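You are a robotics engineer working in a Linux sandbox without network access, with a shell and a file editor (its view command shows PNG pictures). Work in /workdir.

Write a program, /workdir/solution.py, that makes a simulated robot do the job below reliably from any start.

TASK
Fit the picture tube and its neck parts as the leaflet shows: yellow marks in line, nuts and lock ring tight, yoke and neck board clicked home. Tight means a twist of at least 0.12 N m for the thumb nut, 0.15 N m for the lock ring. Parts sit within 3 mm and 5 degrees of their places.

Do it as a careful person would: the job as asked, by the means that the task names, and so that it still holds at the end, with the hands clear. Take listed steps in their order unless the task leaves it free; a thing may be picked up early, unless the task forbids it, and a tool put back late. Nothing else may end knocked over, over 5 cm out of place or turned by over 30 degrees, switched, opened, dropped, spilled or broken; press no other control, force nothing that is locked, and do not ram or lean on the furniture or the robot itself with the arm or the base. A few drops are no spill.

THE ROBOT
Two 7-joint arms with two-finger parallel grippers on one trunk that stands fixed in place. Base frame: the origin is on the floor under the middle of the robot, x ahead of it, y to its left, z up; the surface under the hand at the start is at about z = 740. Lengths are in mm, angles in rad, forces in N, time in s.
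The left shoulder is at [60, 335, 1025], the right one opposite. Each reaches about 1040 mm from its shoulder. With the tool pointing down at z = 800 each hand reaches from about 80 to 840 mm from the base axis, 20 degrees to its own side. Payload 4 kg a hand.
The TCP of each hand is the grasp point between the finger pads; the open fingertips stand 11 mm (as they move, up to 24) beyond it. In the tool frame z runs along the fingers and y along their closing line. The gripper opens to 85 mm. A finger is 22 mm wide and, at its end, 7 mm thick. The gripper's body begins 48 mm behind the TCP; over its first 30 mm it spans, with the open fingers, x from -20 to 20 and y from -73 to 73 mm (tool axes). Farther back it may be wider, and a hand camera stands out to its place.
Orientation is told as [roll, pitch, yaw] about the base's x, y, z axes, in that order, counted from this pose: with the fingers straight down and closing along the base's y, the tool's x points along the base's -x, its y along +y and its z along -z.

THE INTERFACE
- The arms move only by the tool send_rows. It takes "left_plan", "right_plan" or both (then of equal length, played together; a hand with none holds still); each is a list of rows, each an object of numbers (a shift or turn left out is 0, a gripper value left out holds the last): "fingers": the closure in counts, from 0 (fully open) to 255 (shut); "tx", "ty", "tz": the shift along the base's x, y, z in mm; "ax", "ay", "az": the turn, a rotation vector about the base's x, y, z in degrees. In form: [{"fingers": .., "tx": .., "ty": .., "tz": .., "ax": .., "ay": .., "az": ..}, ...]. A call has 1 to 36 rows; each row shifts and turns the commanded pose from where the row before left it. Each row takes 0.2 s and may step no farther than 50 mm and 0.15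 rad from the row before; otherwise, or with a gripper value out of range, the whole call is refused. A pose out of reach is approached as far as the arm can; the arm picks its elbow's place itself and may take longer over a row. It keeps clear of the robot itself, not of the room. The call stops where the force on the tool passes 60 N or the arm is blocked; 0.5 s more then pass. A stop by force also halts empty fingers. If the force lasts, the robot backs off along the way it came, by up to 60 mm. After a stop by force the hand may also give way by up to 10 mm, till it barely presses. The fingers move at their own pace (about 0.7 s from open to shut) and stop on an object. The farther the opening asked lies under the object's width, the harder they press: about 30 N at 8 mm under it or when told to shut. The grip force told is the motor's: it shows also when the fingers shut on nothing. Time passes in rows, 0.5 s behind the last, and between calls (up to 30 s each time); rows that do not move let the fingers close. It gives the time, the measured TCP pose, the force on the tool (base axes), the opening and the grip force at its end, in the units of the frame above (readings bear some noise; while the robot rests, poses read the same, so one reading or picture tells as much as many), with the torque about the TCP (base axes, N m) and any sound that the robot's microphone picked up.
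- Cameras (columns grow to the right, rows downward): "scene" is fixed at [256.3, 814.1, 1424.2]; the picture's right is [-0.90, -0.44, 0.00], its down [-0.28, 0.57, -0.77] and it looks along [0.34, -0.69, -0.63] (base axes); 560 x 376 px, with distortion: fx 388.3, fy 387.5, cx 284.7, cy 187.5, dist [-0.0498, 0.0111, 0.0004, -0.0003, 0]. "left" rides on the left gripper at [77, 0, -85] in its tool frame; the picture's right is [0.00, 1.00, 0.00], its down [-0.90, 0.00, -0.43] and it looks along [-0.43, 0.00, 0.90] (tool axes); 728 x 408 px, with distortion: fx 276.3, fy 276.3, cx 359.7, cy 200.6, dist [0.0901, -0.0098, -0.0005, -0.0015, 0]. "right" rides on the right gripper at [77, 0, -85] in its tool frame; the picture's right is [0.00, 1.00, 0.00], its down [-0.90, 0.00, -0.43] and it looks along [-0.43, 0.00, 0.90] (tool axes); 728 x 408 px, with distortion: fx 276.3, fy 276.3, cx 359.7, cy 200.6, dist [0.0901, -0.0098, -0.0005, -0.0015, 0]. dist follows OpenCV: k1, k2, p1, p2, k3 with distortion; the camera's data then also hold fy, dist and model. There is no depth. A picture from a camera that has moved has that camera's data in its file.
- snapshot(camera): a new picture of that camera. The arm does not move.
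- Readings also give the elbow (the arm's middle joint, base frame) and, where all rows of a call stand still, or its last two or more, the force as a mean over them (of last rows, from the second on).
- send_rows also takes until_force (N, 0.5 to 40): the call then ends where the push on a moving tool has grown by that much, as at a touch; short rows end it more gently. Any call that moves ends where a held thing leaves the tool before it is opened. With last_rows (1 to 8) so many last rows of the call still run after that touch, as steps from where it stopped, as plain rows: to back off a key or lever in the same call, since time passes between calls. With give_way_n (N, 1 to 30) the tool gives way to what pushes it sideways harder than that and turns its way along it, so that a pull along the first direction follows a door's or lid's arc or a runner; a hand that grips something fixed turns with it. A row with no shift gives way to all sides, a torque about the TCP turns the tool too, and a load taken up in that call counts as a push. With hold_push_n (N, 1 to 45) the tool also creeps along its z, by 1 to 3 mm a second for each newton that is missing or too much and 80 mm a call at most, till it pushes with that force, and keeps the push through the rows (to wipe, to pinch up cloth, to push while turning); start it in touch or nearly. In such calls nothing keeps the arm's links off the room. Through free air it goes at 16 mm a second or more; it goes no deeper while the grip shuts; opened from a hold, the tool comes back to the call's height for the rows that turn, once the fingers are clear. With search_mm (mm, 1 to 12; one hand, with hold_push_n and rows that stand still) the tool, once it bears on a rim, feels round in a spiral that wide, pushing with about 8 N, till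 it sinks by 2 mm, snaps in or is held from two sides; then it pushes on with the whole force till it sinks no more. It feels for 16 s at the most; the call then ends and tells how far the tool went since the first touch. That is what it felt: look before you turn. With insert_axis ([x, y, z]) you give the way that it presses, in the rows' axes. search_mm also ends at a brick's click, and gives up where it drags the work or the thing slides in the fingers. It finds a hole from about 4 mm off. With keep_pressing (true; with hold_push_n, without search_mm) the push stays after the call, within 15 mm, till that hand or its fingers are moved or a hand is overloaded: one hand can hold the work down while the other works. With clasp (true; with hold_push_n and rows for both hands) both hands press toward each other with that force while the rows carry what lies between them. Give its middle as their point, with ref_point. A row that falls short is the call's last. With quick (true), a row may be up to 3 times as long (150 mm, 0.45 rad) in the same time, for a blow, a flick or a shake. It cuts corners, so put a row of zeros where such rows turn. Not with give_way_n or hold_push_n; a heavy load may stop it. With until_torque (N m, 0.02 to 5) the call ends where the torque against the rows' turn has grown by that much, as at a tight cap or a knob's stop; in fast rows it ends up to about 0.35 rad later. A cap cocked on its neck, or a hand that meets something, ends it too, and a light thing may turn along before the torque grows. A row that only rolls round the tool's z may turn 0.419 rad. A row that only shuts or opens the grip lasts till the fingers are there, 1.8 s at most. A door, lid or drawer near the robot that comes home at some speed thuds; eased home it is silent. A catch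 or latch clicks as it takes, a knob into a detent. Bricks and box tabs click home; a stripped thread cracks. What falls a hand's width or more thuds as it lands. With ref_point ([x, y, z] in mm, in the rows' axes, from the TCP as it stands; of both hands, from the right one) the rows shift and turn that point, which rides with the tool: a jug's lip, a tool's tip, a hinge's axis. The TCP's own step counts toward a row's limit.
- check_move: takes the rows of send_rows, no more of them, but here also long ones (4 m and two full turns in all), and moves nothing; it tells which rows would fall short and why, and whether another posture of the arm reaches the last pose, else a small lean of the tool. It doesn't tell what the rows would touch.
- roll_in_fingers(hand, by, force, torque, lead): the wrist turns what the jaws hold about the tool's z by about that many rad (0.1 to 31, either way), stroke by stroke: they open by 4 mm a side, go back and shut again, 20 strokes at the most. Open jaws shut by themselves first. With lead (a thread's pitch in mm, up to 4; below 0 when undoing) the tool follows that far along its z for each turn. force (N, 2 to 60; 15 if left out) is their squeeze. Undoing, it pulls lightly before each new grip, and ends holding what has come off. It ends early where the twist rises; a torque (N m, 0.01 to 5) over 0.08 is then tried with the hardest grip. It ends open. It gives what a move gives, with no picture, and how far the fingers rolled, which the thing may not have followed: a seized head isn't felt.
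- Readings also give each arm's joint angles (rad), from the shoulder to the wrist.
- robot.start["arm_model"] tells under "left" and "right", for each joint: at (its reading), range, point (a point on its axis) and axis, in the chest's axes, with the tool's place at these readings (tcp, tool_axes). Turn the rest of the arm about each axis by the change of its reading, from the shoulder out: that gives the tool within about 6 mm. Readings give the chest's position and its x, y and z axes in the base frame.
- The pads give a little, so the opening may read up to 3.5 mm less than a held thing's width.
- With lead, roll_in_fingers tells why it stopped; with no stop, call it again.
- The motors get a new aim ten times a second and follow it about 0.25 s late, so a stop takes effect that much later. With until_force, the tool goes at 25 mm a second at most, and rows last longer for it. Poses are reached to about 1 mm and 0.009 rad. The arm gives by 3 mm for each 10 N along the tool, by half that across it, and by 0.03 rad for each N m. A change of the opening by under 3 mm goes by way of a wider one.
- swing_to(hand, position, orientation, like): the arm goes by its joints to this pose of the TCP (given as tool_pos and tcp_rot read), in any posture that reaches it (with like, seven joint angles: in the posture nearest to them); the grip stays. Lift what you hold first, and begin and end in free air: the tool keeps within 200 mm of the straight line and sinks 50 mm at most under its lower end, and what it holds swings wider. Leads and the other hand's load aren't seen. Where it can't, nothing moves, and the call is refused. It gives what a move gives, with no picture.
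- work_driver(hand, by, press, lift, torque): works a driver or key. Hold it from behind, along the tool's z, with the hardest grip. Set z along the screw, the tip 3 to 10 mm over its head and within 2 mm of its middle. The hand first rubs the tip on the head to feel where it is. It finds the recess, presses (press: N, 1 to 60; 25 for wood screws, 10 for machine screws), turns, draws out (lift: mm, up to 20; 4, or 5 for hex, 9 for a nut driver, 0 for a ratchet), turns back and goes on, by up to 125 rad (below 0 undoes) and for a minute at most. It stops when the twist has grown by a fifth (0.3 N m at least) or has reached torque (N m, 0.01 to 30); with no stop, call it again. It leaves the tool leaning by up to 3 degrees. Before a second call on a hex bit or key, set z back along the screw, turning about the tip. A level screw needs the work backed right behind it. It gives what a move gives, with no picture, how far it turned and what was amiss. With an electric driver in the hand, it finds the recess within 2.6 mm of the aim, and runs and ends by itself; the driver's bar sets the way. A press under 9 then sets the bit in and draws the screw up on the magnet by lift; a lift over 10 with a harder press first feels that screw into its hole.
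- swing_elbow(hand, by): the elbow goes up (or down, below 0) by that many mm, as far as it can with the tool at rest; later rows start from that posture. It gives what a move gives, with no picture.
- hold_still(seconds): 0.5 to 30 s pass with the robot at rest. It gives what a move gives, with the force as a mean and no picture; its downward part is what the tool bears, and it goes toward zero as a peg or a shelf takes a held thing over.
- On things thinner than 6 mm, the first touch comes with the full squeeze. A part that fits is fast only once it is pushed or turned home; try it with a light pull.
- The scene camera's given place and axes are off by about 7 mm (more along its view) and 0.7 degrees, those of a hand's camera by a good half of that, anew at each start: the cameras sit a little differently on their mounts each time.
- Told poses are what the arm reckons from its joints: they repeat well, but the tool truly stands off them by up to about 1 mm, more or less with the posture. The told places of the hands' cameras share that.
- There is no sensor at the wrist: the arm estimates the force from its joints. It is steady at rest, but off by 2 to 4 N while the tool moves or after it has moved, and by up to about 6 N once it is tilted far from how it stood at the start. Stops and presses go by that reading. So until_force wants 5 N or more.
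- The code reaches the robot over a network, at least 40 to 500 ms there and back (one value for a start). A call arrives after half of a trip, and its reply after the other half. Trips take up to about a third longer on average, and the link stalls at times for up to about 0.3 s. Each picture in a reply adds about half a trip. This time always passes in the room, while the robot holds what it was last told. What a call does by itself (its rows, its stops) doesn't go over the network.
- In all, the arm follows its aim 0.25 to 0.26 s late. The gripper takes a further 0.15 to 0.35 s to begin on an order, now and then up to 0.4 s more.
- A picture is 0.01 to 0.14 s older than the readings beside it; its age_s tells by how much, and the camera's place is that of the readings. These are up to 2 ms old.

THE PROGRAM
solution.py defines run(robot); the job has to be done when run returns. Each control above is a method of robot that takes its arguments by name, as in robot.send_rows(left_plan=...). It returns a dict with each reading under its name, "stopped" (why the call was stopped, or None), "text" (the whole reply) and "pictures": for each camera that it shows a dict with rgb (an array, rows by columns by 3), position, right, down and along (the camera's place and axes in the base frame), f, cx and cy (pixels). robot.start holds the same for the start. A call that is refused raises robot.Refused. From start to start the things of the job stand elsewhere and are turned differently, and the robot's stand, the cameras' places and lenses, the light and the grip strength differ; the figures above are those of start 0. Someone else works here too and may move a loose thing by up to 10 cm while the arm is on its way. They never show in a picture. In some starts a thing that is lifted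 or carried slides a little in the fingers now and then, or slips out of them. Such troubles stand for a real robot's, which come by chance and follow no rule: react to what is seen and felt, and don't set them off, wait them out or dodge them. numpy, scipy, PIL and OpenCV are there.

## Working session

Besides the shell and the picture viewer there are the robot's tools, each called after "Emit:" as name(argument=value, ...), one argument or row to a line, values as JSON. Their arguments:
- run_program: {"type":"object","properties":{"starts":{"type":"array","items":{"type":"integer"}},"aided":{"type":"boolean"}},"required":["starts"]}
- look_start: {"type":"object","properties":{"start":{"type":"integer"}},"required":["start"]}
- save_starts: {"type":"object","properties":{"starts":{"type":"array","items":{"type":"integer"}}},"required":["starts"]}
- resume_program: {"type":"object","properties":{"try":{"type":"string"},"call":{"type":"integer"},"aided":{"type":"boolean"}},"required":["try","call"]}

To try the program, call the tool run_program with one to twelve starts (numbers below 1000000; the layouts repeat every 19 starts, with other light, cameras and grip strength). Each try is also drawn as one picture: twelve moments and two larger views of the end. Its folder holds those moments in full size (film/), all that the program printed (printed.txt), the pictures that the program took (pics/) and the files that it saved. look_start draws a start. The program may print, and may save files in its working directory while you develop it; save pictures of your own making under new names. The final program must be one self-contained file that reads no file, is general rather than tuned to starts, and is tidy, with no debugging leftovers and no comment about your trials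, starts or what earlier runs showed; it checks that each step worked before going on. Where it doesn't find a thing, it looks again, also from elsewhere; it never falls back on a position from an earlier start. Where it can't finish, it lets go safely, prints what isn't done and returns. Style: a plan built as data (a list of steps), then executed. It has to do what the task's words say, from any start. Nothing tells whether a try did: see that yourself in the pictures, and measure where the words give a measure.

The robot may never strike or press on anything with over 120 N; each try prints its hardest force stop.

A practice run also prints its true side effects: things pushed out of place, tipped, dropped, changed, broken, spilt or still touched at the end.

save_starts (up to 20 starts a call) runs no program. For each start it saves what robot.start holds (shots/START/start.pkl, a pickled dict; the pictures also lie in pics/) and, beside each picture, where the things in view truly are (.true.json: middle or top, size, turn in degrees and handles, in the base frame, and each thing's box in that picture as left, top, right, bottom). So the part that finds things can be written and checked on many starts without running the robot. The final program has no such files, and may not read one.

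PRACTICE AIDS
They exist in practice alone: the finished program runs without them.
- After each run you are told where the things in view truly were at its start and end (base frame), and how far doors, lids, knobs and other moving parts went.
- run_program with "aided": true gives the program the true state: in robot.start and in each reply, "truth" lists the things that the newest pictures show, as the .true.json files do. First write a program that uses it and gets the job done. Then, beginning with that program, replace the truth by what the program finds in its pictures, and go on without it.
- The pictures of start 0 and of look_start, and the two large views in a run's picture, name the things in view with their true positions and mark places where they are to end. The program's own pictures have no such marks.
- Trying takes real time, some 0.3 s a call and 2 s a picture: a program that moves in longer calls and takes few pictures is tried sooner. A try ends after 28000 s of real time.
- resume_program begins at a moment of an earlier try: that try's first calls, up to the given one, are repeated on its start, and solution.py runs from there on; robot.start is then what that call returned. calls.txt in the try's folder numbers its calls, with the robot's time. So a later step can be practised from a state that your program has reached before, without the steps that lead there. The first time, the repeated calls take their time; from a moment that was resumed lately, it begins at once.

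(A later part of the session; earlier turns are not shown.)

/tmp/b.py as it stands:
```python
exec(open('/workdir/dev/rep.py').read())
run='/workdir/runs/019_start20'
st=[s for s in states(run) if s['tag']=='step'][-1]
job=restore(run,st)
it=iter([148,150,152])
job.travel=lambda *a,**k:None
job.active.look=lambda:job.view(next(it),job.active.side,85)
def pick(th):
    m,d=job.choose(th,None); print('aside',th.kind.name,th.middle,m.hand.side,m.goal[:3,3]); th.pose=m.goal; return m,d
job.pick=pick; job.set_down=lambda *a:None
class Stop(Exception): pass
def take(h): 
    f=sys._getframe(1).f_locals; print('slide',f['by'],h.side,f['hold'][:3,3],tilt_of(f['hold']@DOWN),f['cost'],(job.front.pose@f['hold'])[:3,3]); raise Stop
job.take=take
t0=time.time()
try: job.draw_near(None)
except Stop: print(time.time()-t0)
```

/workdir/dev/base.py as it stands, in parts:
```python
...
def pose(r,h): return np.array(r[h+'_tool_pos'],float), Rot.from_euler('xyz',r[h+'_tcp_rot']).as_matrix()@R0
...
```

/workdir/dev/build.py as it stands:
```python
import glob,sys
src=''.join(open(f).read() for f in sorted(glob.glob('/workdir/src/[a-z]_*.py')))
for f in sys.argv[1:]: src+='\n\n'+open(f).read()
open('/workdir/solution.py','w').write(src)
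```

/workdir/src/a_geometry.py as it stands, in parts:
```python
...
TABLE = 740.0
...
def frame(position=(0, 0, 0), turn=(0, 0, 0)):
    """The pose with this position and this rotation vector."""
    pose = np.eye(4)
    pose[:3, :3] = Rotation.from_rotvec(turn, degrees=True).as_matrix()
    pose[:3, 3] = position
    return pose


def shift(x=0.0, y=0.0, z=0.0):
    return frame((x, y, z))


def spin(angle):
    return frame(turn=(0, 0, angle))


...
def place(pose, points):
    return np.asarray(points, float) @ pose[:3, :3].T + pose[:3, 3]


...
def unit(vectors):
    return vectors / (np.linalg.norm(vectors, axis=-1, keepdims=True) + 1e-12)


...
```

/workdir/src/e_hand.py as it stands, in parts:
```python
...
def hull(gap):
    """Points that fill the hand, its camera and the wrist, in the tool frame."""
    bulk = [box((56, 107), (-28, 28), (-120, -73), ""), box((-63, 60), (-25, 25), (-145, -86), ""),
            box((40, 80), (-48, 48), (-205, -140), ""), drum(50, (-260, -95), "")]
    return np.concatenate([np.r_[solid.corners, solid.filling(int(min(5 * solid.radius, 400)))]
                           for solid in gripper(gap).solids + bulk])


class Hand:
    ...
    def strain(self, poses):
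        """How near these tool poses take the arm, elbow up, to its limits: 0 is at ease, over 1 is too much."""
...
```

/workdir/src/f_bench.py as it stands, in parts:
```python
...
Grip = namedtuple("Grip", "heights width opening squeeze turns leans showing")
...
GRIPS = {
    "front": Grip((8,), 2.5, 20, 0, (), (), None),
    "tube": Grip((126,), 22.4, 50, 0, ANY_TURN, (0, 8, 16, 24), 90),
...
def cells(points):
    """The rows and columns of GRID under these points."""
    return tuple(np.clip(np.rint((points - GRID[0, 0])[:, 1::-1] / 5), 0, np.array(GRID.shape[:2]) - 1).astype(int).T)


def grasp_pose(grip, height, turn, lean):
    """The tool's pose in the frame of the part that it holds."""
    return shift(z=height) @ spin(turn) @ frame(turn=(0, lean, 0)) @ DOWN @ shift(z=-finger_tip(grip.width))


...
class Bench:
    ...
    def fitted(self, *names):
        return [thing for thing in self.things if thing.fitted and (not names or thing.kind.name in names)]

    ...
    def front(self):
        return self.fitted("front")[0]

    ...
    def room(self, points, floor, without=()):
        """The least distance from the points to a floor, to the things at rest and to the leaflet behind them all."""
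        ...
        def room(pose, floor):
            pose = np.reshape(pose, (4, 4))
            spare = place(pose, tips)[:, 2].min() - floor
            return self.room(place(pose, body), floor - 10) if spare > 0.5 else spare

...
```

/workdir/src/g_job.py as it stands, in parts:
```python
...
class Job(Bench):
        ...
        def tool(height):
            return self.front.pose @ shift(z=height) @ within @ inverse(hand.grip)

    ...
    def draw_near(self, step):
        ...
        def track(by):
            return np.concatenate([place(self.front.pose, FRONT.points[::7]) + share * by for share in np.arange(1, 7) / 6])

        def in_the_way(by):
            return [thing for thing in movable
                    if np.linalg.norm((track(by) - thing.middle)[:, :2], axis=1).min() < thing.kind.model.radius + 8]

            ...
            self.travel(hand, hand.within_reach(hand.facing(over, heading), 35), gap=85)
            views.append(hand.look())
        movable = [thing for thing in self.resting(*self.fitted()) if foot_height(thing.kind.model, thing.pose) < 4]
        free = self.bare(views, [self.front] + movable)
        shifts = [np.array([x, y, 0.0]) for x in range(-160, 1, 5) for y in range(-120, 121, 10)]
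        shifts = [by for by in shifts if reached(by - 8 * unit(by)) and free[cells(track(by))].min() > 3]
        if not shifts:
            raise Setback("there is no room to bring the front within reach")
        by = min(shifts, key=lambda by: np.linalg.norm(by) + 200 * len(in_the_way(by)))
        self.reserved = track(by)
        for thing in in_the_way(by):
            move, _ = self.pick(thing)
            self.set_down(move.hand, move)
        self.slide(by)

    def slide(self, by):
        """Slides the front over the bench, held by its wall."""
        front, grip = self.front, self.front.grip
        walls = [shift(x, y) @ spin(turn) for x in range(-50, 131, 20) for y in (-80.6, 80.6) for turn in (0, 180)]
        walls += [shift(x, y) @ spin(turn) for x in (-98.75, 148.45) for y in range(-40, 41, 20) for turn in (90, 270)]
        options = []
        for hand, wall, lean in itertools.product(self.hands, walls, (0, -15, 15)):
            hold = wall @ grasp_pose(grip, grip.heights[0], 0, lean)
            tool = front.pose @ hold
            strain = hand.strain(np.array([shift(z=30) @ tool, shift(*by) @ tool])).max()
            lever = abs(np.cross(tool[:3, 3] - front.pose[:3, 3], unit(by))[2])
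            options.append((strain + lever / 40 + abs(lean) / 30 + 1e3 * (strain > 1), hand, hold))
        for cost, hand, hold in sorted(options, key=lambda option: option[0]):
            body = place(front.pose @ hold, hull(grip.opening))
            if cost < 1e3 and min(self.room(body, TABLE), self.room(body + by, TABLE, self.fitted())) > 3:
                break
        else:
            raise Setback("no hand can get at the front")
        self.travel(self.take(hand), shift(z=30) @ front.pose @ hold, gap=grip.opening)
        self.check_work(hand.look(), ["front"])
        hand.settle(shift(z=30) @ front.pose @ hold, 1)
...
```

```bash
cd /workdir && cat >> /tmp/b.py <<'EOF'
by=np.array([-105,30,0.]); fr=job.front; grip=fr.grip
for x in range(-50,131,20):
  for turn in (0,180):
    o=[]
    for lean in (0,-15,15):
        hold=shift(x,80.6)@spin(turn)@grasp_pose(grip,8,0,lean); tool=fr.pose@hold; body=place(tool,hull(20))
        o.append('%s r%.1f/%.1f'%([round(float(h.strain(np.array([shift(z=30) @ tool, shift(*by) @ tool])).max()),1) for h in job.hands],job.room(body,TABLE),job.room(body+by,TABLE,job.fitted())))
    print(x,turn,'lever %.0f'%abs(np.cross(tool[:3, 3] - fr.pose[:3, 3], unit(by))[2]),o)
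EOF
python3 /tmp/b.py
```

```text
aside neck board [551.32 -39.74 753.85] left [505. 115. 740.]
slide [-105.   40.    0.] left [110.    80.6   32.09] 0.0 3.0541190082726932 [703.67 145.95 771.57]
1.4863708019256592
-50 0 lever 35 ['[1.0, 0.3] r-4.4/8.1', '[0.8, 0.6] r-3.4/5.9', '[1.4, 0.2] r-6.0/5.8']
-50 180 lever 48 ['[0.3, 0.3] r-4.4/8.1', '[1.4, 0.2] r-6.0/5.8', '[0.1, 0.6] r-3.4/5.9']
-30 0 lever 15 ['[1.0, 0.3] r-5.9/8.0', '[0.9, 0.5] r-4.9/5.8', '[1.7, 0.2] r-6.0/5.7']
-30 180 lever 28 ['[0.6, 0.3] r-5.9/8.0', '[1.7, 0.2] r-6.0/5.7', '[0.0, 0.5] r-4.9/5.8']
-10 0 lever 4 ['[1.0, 0.3] r-5.9/7.9', '[0.9, 0.4] r-6.0/5.7', '[1.9, 0.2] r-6.0/5.6']
-10 180 lever 8 ['[0.8, 0.3] r-5.9/7.9', '[1.9, 0.2] r-6.0/5.6', '[0.0, 0.4] r-6.0/5.7']
10 0 lever 24 ['[1.1, 0.2] r-5.9/7.8', '[0.9, 0.4] r-6.0/5.6', '[2.2, 0.2] r-6.0/5.5']
10 180 lever 12 ['[1.1, 0.2] r-5.9/7.8', '[2.2, 0.2] r-6.0/5.5', '[0.0, 0.4] r-6.0/5.6']
30 0 lever 44 ['[1.3, 0.2] r-5.9/7.7', '[1.0, 0.3] r-6.0/5.5', '[2.4, 0.3] r-4.9/5.4']
30 180 lever 32 ['[1.3, 0.2] r-5.9/7.7', '[2.4, 0.3] r-4.9/5.4', '[0.2, 0.3] r-6.0/5.5']
50 0 lever 64 ['[1.6, 0.2] r-4.4/7.6', '[1.0, 0.3] r-6.0/5.4', '[2.7, 0.3] r-3.5/5.3']
50 180 lever 52 ['[1.6, 0.2] r-4.4/7.6', '[2.7, 0.3] r-3.5/5.3', '[0.5, 0.3] r-6.0/5.4']
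70 0 lever 84 ['[1.9, 0.2] r-6.5/7.5', '[1.0, 0.2] r-6.5/5.3', '[3.0, 0.3] r-5.6/5.2']
70 180 lever 72 ['[1.9, 0.2] r-6.5/7.5', '[3.0, 0.3] r-5.6/5.2', '[0.7, 0.2] r-6.5/5.3']
90 0 lever 104 ['[2.1, 0.2] r-5.9/7.4', '[1.0, 0.2] r-6.0/5.2', '[3.2, 0.4] r-6.5/5.1']
90 180 lever 92 ['[2.1, 0.2] r-5.9/7.4', '[3.2, 0.4] r-6.5/5.1', '[1.0, 0.2] r-6.0/5.2']
110 0 lever 124 ['[2.4, 0.3] r3.4/7.3', '[1.2, 0.2] r-3.4/5.1', '[3.5, 0.5] r1.7/5.0']
110 180 lever 111 ['[2.4, 0.3] r3.4/7.3', '[3.5, 0.5] r1.7/5.0', '[1.2, 0.2] r-3.4/5.1']
130 0 lever 144 ['[2.6, 0.3] r4.0/7.2', '[1.5, 0.2] r1.7/5.0', '[3.8, 0.5] r1.7/4.9']
130 180 lever 131 ['[2.6, 0.3] r4.0/7.2', '[3.8, 0.5] r1.7/4.9', '[1.5, 0.2] r1.7/5.0']
```

```bash
cd /workdir && python3 - <<'EOF'
def sub(path, old, new):
    s=open(path).read()
    assert s.count(old)==1, (path, old[:60], s.count(old))
    open(path,'w').write(s.replace(old,new))
def between(path,a,b,new):
    s=open(path).read()
    i=s.index(a); j=s.index(b,i)
    open(path,'w').write(s[:i]+new+s[j:])
F,G='src/f_bench.py','src/g_job.py'
sub(F,'"front": Grip((8,), 2.5, 20, 0, (), (), None),','"front": Grip((9,), 2.5, 16, 0, (0, 180), (0, -15, 15), None),')
between(G,'''        walls = [shift(x, y) @ spin(turn)''','''        for cost, hand, hold in sorted''','''        walls = [shift(x, y) @ spin(turn) for x in range(-50, 131, 20) for y, turn in ((80.6, 0), (-80.6, 180))]
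        walls += [shift(x, y) @ spin(turn) for x, turn in ((-98.75, 90), (148.45, 270)) for y in range(-40, 41, 20)]
        options = []
        for hand, wall, outward, turn, lean in itertools.product(self.hands, walls, (0, 14), grip.turns, grip.leans):
            hold = wall @ frame((0, 0, grip.heights[0]), (-outward, 0, 0)) @ grasp_pose(grip, 0, turn, lean)
            tool = front.pose @ hold
            strain = hand.strain(np.array([shift(z=30) @ tool, shift(*by) @ tool])).max()
            lever = abs(np.cross(place(front.pose, wall[:3, 3] - (8, 0, 0)) - front.pose[:3, 3], unit(by))[2])
            options.append((strain + lever / 20 + (abs(lean) + outward) / 30 + 1e3 * (strain > 1), hand, hold))
''')
sub(G,'''        by = min(shifts, key=lambda by: np.linalg.norm(by) + 200 * len(in_the_way(by)))
''','''        by = min(shifts, key=lambda by: np.linalg.norm(by) + 200 * len(in_the_way(by))
                 - 20 * min(free[cells(track(by))].min(), 15))
''')
EOF
sed -i '/^by=np.array/,$d' /tmp/b.py; python3 /tmp/b.py; python3 dev/tp.py 15 | head -3; python3 dev/build.py dev/hook.py
```

```text
aside neck board [551.32 -39.74 753.85] left [505. 115. 740.]
slide [-110.   30.    0.] right [-10.    86.43  32.37] 14.0 1.0271292367452873 [653.89  36.61 772.47]
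0.8494079113006592
--- 15 front [650.15  84.85] -90
   front within reach SLIDE [-15.  40.   0.] 0.5s
   nut 1 {'r': (0, 0), 'l': (30, 310)} 0.6s
Traceback (most recent call last):
  File "/workdir/dev/tp.py", line 52, in <module>
    if len(sys.argv)>2 or any(k in ' '.join(o) for k in('VIA','FAIL','SETB','SLIDE','{')) or time.time()-t0>3: print('  ',step.label,' '.join(o),'%.1fs'%(time.time()-t0),flush=True)
                                                                                                               ~~~~~^^^^^^^^^^^^^^^^^^^^^^^^^^^^^^^^^^^^^^^^^^^^^^^^^^^^^^^^^^^^^^^^^
BrokenPipeError: [Errno 32] Broken pipe
Exception ignored on flushing sys.stdout:
BrokenPipeError: [Errno 32] Broken pipe
```

```bash
cd /workdir; ls; wc -l src/*.py solution.py; ls runs | tail -8
```

```text
dev
exp
pics
runs
shots
solution.py
src
start0
   195 src/a_geometry.py
   110 src/b_models.py
   280 src/c_vision.py
   187 src/d_find.py
   159 src/e_hand.py
   324 src/f_bench.py
   436 src/g_job.py
  1799 solution.py
  3490 total
017_start16
017_start3
017_start4
017_start7
017_start9
018_start13
019_start20
019_start44
```

```bash
cd /workdir; cat src/g_job.py
```

```text
# -------------------------------------------------------------------------------------------------------- job

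# Where a part belongs: the fitted part that carries it and its pose on that part when home; the fitted parts by which
# the camera finds the place; the heights above home at which the hand stops to look; how far above home the part comes
# to rest (the rest of the way is thread); whether it clicks; whether it can still be turned there.
Seat = namedtuple("Seat", "carrier home guides stops rest clicks swivels", defaults=(0, False, False))
# A thread's pitch, the opening between strokes, the twist that ends a stroke, and the short stroke that tries the part.
Thread = namedtuple("Thread", "pitch opening torque trial")


class Job(Bench):
    """The steps of the assembly."""

    def __init__(self, robot):
        super().__init__(robot)
        self.seated = {}

    def home(self, seat):
        return self.fitted(seat.carrier)[0].pose @ seat.home

    # ---------------------------------------------------------------------------------------- picking and putting

    def rests(self, thing):
        """Upright poses on bare bench, where both hands reach the part, the best first."""
        free = self.bare(self.overview)
        radius = np.linalg.norm(thing.kind.model.corners[:, :2], axis=1).max()
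        far = np.max([np.linalg.norm((GRID - hand.shoulder)[..., :2], axis=2) for hand in self.hands], axis=0)
        cost = np.maximum(far, 560) - 4 * np.minimum(free, radius + 45) + 1e4 * (free < radius + 8)
        poses = []
        while len(poses) < 48 and cost.min() < 5e3:
            spot = GRID[np.unravel_index(cost.argmin(), cost.shape)]
            cost[np.linalg.norm(GRID - spot, axis=2) < 50] = 1e4
            poses += [shift(*spot) @ turn for turn in yaws(30)]
        return poses

    def choose(self, thing, seat):
        """The move that brings a part to its seat or, failing that, to a better place; and whether it is the former."""
        if seat:
            goal = shift(z=seat.rest) @ self.home(seat)
            move = self.plan(thing, [goal] if thing.kind.marked else [goal @ turn for turn in yaws(15)], seat.stops[0])
            if move:
                return move, True
        return self.plan(thing, self.rests(thing), 30), False

    def pick(self, thing, seat=None):
        """Looks at a part from a distance and from just above, grips it and lifts it; tells what choose() does.

        If only the nearer look fails, the farther one is taken again, and then counts alone.
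        """
        hand, doubted, thing.tries = None, False, thing.tries + 1
        for _ in range(8):
            move, direct = self.choose(thing, seat)
            if hand and not move:
                raise Setback(f"no hand can get at the {thing.kind.name}")
            best = move.hand if move else max(self.hands, key=lambda hand: thing.middle[1] * hand.outward)
            before, tool = thing.pose, thing.pose @ move.grasp if move else best.pose
            if best is not hand:
                hand = self.take(best)
                self.travel(hand, self.viewpoint(hand, thing, tool), gap=max(thing.grip.opening, 60))
                if not self.sight(thing, hand):
                    self.forget(thing)
                    raise Setback(f"the {thing.kind.name} isn't where it was")
                continue
            away = unit(UP - tool[:3, 1] * tool[2, 1])
            away *= thing.corners[:, 2].max() - place(tool, hull(thing.grip.opening))[:, 2].min() + 12
            self.travel(hand, hand.within_reach(shift(*away) @ tool, 0), gap=thing.grip.opening)
            if not self.sight(thing, hand) and not doubted:
                hand, doubted = None, True
                continue
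            distance, angle = apart(before, thing.pose)
            if distance < 6 and angle < 8 and len(thing.views) > 1:
                self.grasp(hand, thing, thing.pose @ move.grasp, away)
                thing.tries = 0
                return move, direct
        raise Setback(f"the {thing.kind.name} can't be made out well enough")

    def grasp(self, hand, thing, tool, away):
        hand.settle(hand.within_reach(shift(*away) @ tool, 0), 0.8)
        if hand.move(tool, step=5, until_force=8):
            short = hand.pose[2, 3] - tool[2, 3]
            hand.move(shift(z=1.5) @ hand.pose)
            if short > min(5, np.ptp(thing.kind.model.corners[:, 2]) / 2):
                thing.shunned.append(tool)
                hand.move(shift(*away) @ tool)
                raise Setback(f"the fingers met something beside the {thing.kind.name}")
        else:
            hand.settle(tool, 1)
        hand.fingers(thing.grip.squeeze)
        if abs(hand.gap - thing.grip.width) > 3:
            thing.shunned.append(tool)
            hand.fingers(thing.grip.opening)
            hand.move(shift(*away) @ tool)
            raise Setback(f"the fingers didn't close on the {thing.kind.name}")
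        grip = inverse(hand.pose) @ thing.pose
        hand.held, hand.grip = thing, shift(y=-place(grip, (0, 0, thing.grip.heights[0]))[1]) @ grip
        hand.move(shift(z=25) @ hand.pose, step=8)

    def release(self, hand, rise):
        thing, hand.held = hand.held, None
        thing.pose, thing.views = hand.pose @ hand.grip, []
        hand.fingers(thing.grip.opening)
        hand.move(hand.within_reach(shift(z=rise) @ hand.pose, 0), step=25)

    def set_down(self, hand, move=None):
        """Sets the held part on the bench: upright if the arm can do that, else as it is, else just where it is."""
        thing, model = hand.held, hand.held.kind.model
        if not move:
            self.scene()
            rests = self.rests(thing)
            as_it_is = [standing(model, frame(turn=turn_of(thing.pose)), rest[:3, 3]) for rest in rests[::12]]
            move = self.plan(thing, rests, 30) or self.plan(thing, as_it_is, 30)
        if move:
            self.travel(hand, shift(z=25) @ move.goal @ inverse(hand.grip))
        hand.move(shift(z=-4 - foot_height(model, hand.pose @ hand.grip)) @ hand.pose, step=3, until_force=6)
        self.release(hand, np.ptp(model.corners[:, 2]) - thing.grip.heights[0] + 15)
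        thing.pose = shift(z=max(0, -foot_height(model, thing.pose))) @ thing.pose

    def put(self, hand, seat, goal):
        """Brings the held part over its seat, looks, and lowers it till it rests there or clicks."""
        thing = hand.held
        within = inverse(self.front.pose) @ goal

        def tool(height):
            return self.front.pose @ shift(z=height) @ within @ inverse(hand.grip)

        self.travel(hand, tool(seat.stops[0]))
        for height in seat.stops:
            if height != seat.stops[0]:
                hand.settle(tool(seat.stops[0]), 1.5)
                if hand.move(tool(height), step=5, until_force=7):
                    hand.move(tool(seat.stops[0]), step=15)
                    raise Setback(f"the {thing.kind.name} met something on its way down")
            view = hand.look()
            self.check_held(hand, view)
            self.check_work(view, seat.guides)
        hand.settle(tool(seat.stops[-1]))
        if not self.insert(hand, tool(0)[2, 3], seat):
            held_back = hand.move(shift(z=tool(seat.stops[0])[2, 3] - hand.pose[2, 3]) @ hand.pose, step=4, until_force=12)
            if not held_back:
                raise Setback(f"the {thing.kind.name} didn't go home")
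        self.release(hand, seat.stops[0])
        thing.pose, thing.fitted = self.front.pose @ within, True

    def check_seated(self, hand, thing, seat):
        """Makes sure that a part sits in its place, looking from other sides if in doubt; tells how far it is turned."""
        slack = (1, 1, 1, 1, 1, 3 if thing.kind.marked else 0.01)
        for look in range(3):
            if look:
                self.travel(hand, self.viewpoint(hand, thing, hand.pose))
            view = hand.look()
            self.check_work(view, seat.guides)
            fits = {turn: refine(thing.kind, thing.pose @ spin(turn), [view], self.scene(thing), slack, pivot=thing.pose)
                    for turn in ((0, -12, 12) if seat.swivels else (0,))}
            found = fits[max(fits, key=lambda turn: fits[turn].score - abs(turn) / 400)]
            turned = yaw_of(inverse(thing.pose) @ found.pose) * seat.swivels
            distance, angle = apart(thing.pose @ spin(turned), found.pose)
            if found.score > 0.45 and distance < 3 and angle < 5:
                return turned
        self.forget(thing)
        raise Setback(f"the {thing.kind.name} doesn't sit in its place")

    def straighten(self, hand, thing, seat, turned):
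        """Grips a part on its seat as it was held before, and turns it back."""
        tool = thing.pose @ spin(turned) @ inverse(hand.grip)
        self.travel(hand, shift(z=12) @ tool, gap=thing.grip.opening)
        hand.settle(shift(z=12) @ tool)
        if not hand.move(shift(z=1) @ tool, step=4, until_force=7):
            hand.fingers(thing.grip.squeeze)
            hand.move(thing.pose @ spin(-turned) @ inverse(thing.pose) @ hand.pose, turn=3)
            hand.fingers(thing.grip.opening)
        hand.move(hand.within_reach(shift(z=seat.stops[0]) @ hand.pose, 0), step=25)

    @staticmethod
    def insert(hand, level, seat):
        """Lowers the tool to a level, feeling for the hole where the part bears on a rim; tells whether it got there."""
        def press(force):
            hand.move(shift(z=level - 3 - force / 3 - hand.pose[2, 3]) @ hand.pose, step=4, until_force=force)
            return hand.pose[2, 3] - level

        hand.clicked = False
        short = press(6)
        if short > 2.5 and not hand.clicked:
            hand.send([{}] * 3, hold_push_n=8, search_mm=3, insert_axis=[0, 0, -1])
            short = press(6)
        for force in (12, 20):
            if seat.clicks and not hand.clicked and short < 6:
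                short = press(force)
        return short < 2.5 and hand.clicked >= seat.clicks

    def fit_part(self, step):
        """Fetches a loose part and puts it on its seat, setting it down and gripping it anew where need be."""
        for _ in range(5):
            hand, thing = self.active, self.seated.get(step.label)
            if thing in self.things:
                turned = self.check_seated(hand, thing, step.seat)
                if abs(turned) < 2.5:
                    return
                self.straighten(hand, thing, step.seat, turned)
                continue
            thing = hand.held or self.loose(step.part)
            move, direct = self.choose(thing, step.seat) if hand.held else self.pick(thing, step.seat)
            if direct:
                self.put(move.hand, step.seat, move.goal)
                self.seated[step.label] = thing
            else:
                self.set_down(self.active, move)
        raise Setback(f"the {step.part} can't be brought to its seat")

    # ----------------------------------------------------------------------------------------------- threading

    def sweep(self, hand, point, opening):
        """The widest range of headings through which the upright hand can turn at a point."""
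        headings = np.arange(30, 331, 5)
        poses = np.array([hand.facing(point, heading) for heading in headings])
        easy = np.maximum(hand.strain(poses), hand.strain(shift(z=25) @ poses)) <= 1
        clear = [ok and self.room(place(shift(z=2) @ pose, hull(opening)), TABLE) > 1.5 for ok, pose in zip(easy, poses)]
        runs = [[heading for heading, _ in run] for ok, run in itertools.groupby(zip(headings, clear), lambda pair: pair[1]) if ok]
        widest = max(runs, key=len, default=[0])
        return widest[0], widest[-1]

    def tighten(self, step):
        """Screws a seated part down, stroke by stroke, till it holds against the twist."""
        if self.seated[step.label] not in self.things:
            self.fit_part(step)
        thing, seat, thread = self.seated[step.label], step.seat, step.thread
        reach = thing.grip.heights[0] + finger_tip(thing.grip.width)
        sweeps = {hand: self.sweep(hand, place(thing.pose, (0, 0, reach)), thread.opening) for hand in self.hands}
        hand = max(self.hands, key=lambda hand: np.ptp(sweeps[hand]) + 40 * (hand is self.active))
        low, high = sweeps[hand]
        if high - low < 40:
            raise Setback(f"no hand can turn the {step.label}")

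        def above():
            return hand.facing(place(thing.pose, (0, 0, reach + 22)), high)

        self.travel(self.take(hand), above(), gap=thing.grip.opening)
        self.check_seated(hand, thing, seat)
        self.travel(hand, above())
        hand.settle(above())
        if hand.move(shift(z=-22) @ hand.pose, step=5, until_force=8):
            hand.move(shift(z=22) @ hand.pose)
            raise Setback(f"the fingers can't get round the {step.label}")
        try:
            self.screw(hand, thing, seat, thread, high - low)
        finally:
            hand.fingers(thing.grip.opening)
            hand.move(hand.within_reach(shift(z=25) @ hand.pose, 0), step=15)
        self.check_seated(hand, thing, seat)

    def screw(self, hand, thing, seat, thread, sweep):
        """Turns a part down in long strokes, then tries it in short ones until it has resisted twice in short order.

        It resists when its twist stops the hand, or when it stands still and its corners force the shut fingers apart.
        """
        def turning(angle, pace, lead=0.0):
            rows = int(np.ceil(abs(angle) / pace))
            return [{"az": angle / rows, "tz": lead * angle / rows / 360} for _ in range(rows)]

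        def to_go():
            return (thing.pose[2, 3] - self.home(seat)[2, 3]) / thread.pitch * 360

        high, resisted, narrowest = hand.heading(hand.pose), np.inf, np.inf
        while to_go() > -720:
            trying = resisted - to_go() < 70 or to_go() < -30
            angle = thread.trial if trying else min(sweep, to_go() + 45)
            pace = 4 if trying else 10 if to_go() < angle + 100 else 22
            back = high - hand.heading(hand.pose)
            if back + angle < sweep + 3:
                hand.fingers(thread.opening)
            else:
                hand.send([{"fingers": counts(thread.opening)}] + turning(back, 24))
                narrowest = np.inf
            start = hand.heading(hand.pose)
            stopped = hand.send([{"fingers": counts(thing.grip.squeeze)}] + turning(-angle, pace, thread.pitch * (to_go() > 0)),
                                until_torque=thread.torque)
            if abs(hand.gap - thing.grip.width) > 3:
                raise Setback(f"the {thing.kind.name} isn't in the fingers")
            thing.pose = shift(z=(hand.heading(hand.pose) - start) / 360 * thread.pitch) @ thing.pose
            if stopped or (trying and hand.gap > narrowest + 0.62):
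                if resisted - to_go() < 70:
                    break
                resisted, narrowest = to_go(), hand.gap
            narrowest = min(narrowest, hand.gap)
        if to_go() > 720:
            raise Setback(f"the {thing.kind.name} binds before it is down")
        tight = to_go() > -720
        thing.pose[2, 3] = self.home(seat)[2, 3]
        if not tight:
            raise Setback(f"the {thing.kind.name} turns without getting tight")

    def draw_near(self, step):
        """Slides the front toward the robot if no upright hand reaches one of the threads; parts in its way go aside."""
        threads = place(self.front.pose, [(*stud, 90) for stud in STUDS] + [(0, 0, 200)])

        def reached(by):
            spans = [np.linalg.norm(threads + by + WRIST * UP - hand.shoulder, axis=1) for hand in self.hands]
            return np.min(spans, axis=0).max() < REACH - 4

        def track(by):
            return np.concatenate([place(self.front.pose, FRONT.points[::7]) + share * by for share in np.arange(1, 7) / 6])

        def in_the_way(by):
            return [thing for thing in movable
                    if np.linalg.norm((track(by) - thing.middle)[:, :2], axis=1).min() < thing.kind.model.radius + 8]

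        if self.active.held:
            self.set_down(self.active)
        if reached(0):
            return
        hand, views, self.reserved = self.active, [], np.zeros((0, 3))
        for heading in (80, 180, 280):
            over = np.r_[self.front.middle[:2] - (120, 0), 1070]
            self.travel(hand, hand.within_reach(hand.facing(over, heading), 35), gap=85)
            views.append(hand.look())
        movable = [thing for thing in self.resting(*self.fitted()) if foot_height(thing.kind.model, thing.pose) < 4]
        free = self.bare(views, [self.front] + movable)
        shifts = [np.array([x, y, 0.0]) for x in range(-160, 1, 5) for y in range(-120, 121, 10)]
        shifts = [by for by in shifts if reached(by - 8 * unit(by)) and free[cells(track(by))].min() > 3]
        if not shifts:
            raise Setback("there is no room to bring the front within reach")
        by = min(shifts, key=lambda by: np.linalg.norm(by) + 200 * len(in_the_way(by))
                 - 20 * min(free[cells(track(by))].min(), 15))
        self.reserved = track(by)
        for thing in in_the_way(by):
            move, _ = self.pick(thing)
            self.set_down(move.hand, move)
        self.slide(by)

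    def slide(self, by):
        """Slides the front over the bench, held by its wall."""
        front, grip = self.front, self.front.grip
        walls = [shift(x, y) @ spin(turn) for x in range(-50, 131, 20) for y, turn in ((80.6, 0), (-80.6, 180))]
        walls += [shift(x, y) @ spin(turn) for x, turn in ((-98.75, 90), (148.45, 270)) for y in range(-40, 41, 20)]
        options = []
        for hand, wall, outward, turn, lean in itertools.product(self.hands, walls, (0, 14), grip.turns, grip.leans):
            hold = wall @ frame((0, 0, grip.heights[0]), (-outward, 0, 0)) @ grasp_pose(grip, 0, turn, lean)
            tool = front.pose @ hold
            strain = hand.strain(np.array([shift(z=30) @ tool, shift(*by) @ tool])).max()
            lever = abs(np.cross(place(front.pose, wall[:3, 3] - (8, 0, 0)) - front.pose[:3, 3], unit(by))[2])
            options.append((strain + lever / 20 + (abs(lean) + outward) / 30 + 1e3 * (strain > 1), hand, hold))
        for cost, hand, hold in sorted(options, key=lambda option: option[0]):
            body = place(front.pose @ hold, hull(grip.opening))
            if cost < 1e3 and min(self.room(body, TABLE), self.room(body + by, TABLE, self.fitted())) > 3:
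                break
        else:
            raise Setback("no hand can get at the front")
        self.travel(self.take(hand), shift(z=30) @ front.pose @ hold, gap=grip.opening)
        self.check_work(hand.look(), ["front"])
        hand.settle(shift(z=30) @ front.pose @ hold, 1)
        goal = shift(*by) @ front.pose
        if not hand.move(front.pose @ hold, step=5, until_force=8):
            hand.fingers(0)
            start = hand.pose
            hand.move(shift(*by) @ start, step=4, until_force=30)
            self.move_work(shift(*(hand.pose - start)[:2, 3]))
            hand.fingers(grip.opening)
        hand.move(hand.within_reach(shift(z=30) @ hand.pose, 0))
        self.check_work(hand.look(), ["front"])
        if apart(goal, front.pose)[0] > 6:
            raise Setback("the front didn't slide as far as it should")

    # ------------------------------------------------------------------------------------------------- the run

    def recover(self, trouble, attempt):
        """Puts things in order after a setback, so that the step can be tried again."""
        hand = self.active
        if hand.held and (isinstance(trouble, Slip) or hand.gap < hand.held.grip.width - 4):
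            self.scene()
            self.forget(hand.held)
            hand.held = None
        elif isinstance(trouble, Astray):
            self.find_work(hand)
        elif hand.held and attempt % 2:
            self.set_down(hand)

    def perform(self, step, attempts=6):
        trouble = None
        for attempt in range(attempts):
            try:
                if trouble:
                    self.recover(trouble, attempt - 1)
                step.action(self, step)
                return True
            except Setback as setback:
                trouble = setback
                print(f"{step.label}: {setback}")
        return False

    def finish(self):
        """Lets go of whatever is held and takes the hands away."""
        with contextlib.suppress(Setback):
            if self.active.held:
                self.set_down(self.active)
        with contextlib.suppress(Setback):
            self.park(self.active)


Step = namedtuple("Step", "label action part seat thread", defaults=(None, None, None))
NECK_TOP, SLEEVE_TOP = 184.4, 153.6
NUT_SEATS = [Seat("front", shift(x, y, 28), ["front"], (28, 13), rest=5) for x, y in STUDS]
LOCK_SEAT = Seat("tube", shift(z=140.1), ["tube", "yoke"], (NECK_TOP - 131, SLEEVE_TOP - 137), rest=3)


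def ring_step(index, colour):
    height = 116.1 + 4 * index
    seat = Seat("tube", shift(z=height) @ spin(20 + 60 * index), ["tube", "yoke"],
                (NECK_TOP + 12 - height, SLEEVE_TOP + 6 - height), swivels=True)
    return Step(f"{colour} ring {index % 2 + 1}", Job.fit_part, colour + " ring", seat)


PLAN = [
    Step("tube", Job.fit_part, "tube", Seat("front", shift(z=6), ["front"], (45, 20))),
    *[Step(f"nut {index}", Job.fit_part, "nut", seat) for index, seat in enumerate(NUT_SEATS, 1)],
    Step("front within reach", Job.draw_near),
    *[Step(f"nut {index}", Job.tighten, "nut", seat, Thread(0.8, 25, 0.25, 11)) for index, seat in enumerate(NUT_SEATS, 1)],
    Step("yoke", Job.fit_part, "yoke", Seat("tube", shift(z=80), ["tube"], (125, 111), clicks=True)),
    *[ring_step(index, colour) for index, colour in enumerate(["purple"] * 2 + ["white"] * 2 + ["green"] * 2)],
    Step("lock ring", Job.fit_part, "lock ring", LOCK_SEAT),
    Step("lock ring", Job.tighten, "lock ring", LOCK_SEAT, Thread(1.0, 48, 0.25, 8)),
    Step("neck board", Job.fit_part, "neck board", Seat("tube", shift(z=176), ["tube", "yoke"], (30, 15), clicks=True)),
]


def run(robot):
    job = Job(robot)
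    left = list(PLAN)
    try:
        job.survey([step.part for step in PLAN if step.action is Job.fit_part])
        while left and job.perform(left[0]):
            left.pop(0)
    except (Setback, robot.Refused) as trouble:
        print(trouble)
    job.finish()
    print("Not done: " + ", ".join(f"{step.label} ({step.action.__name__})" for step in left) if left else "Done.")
```

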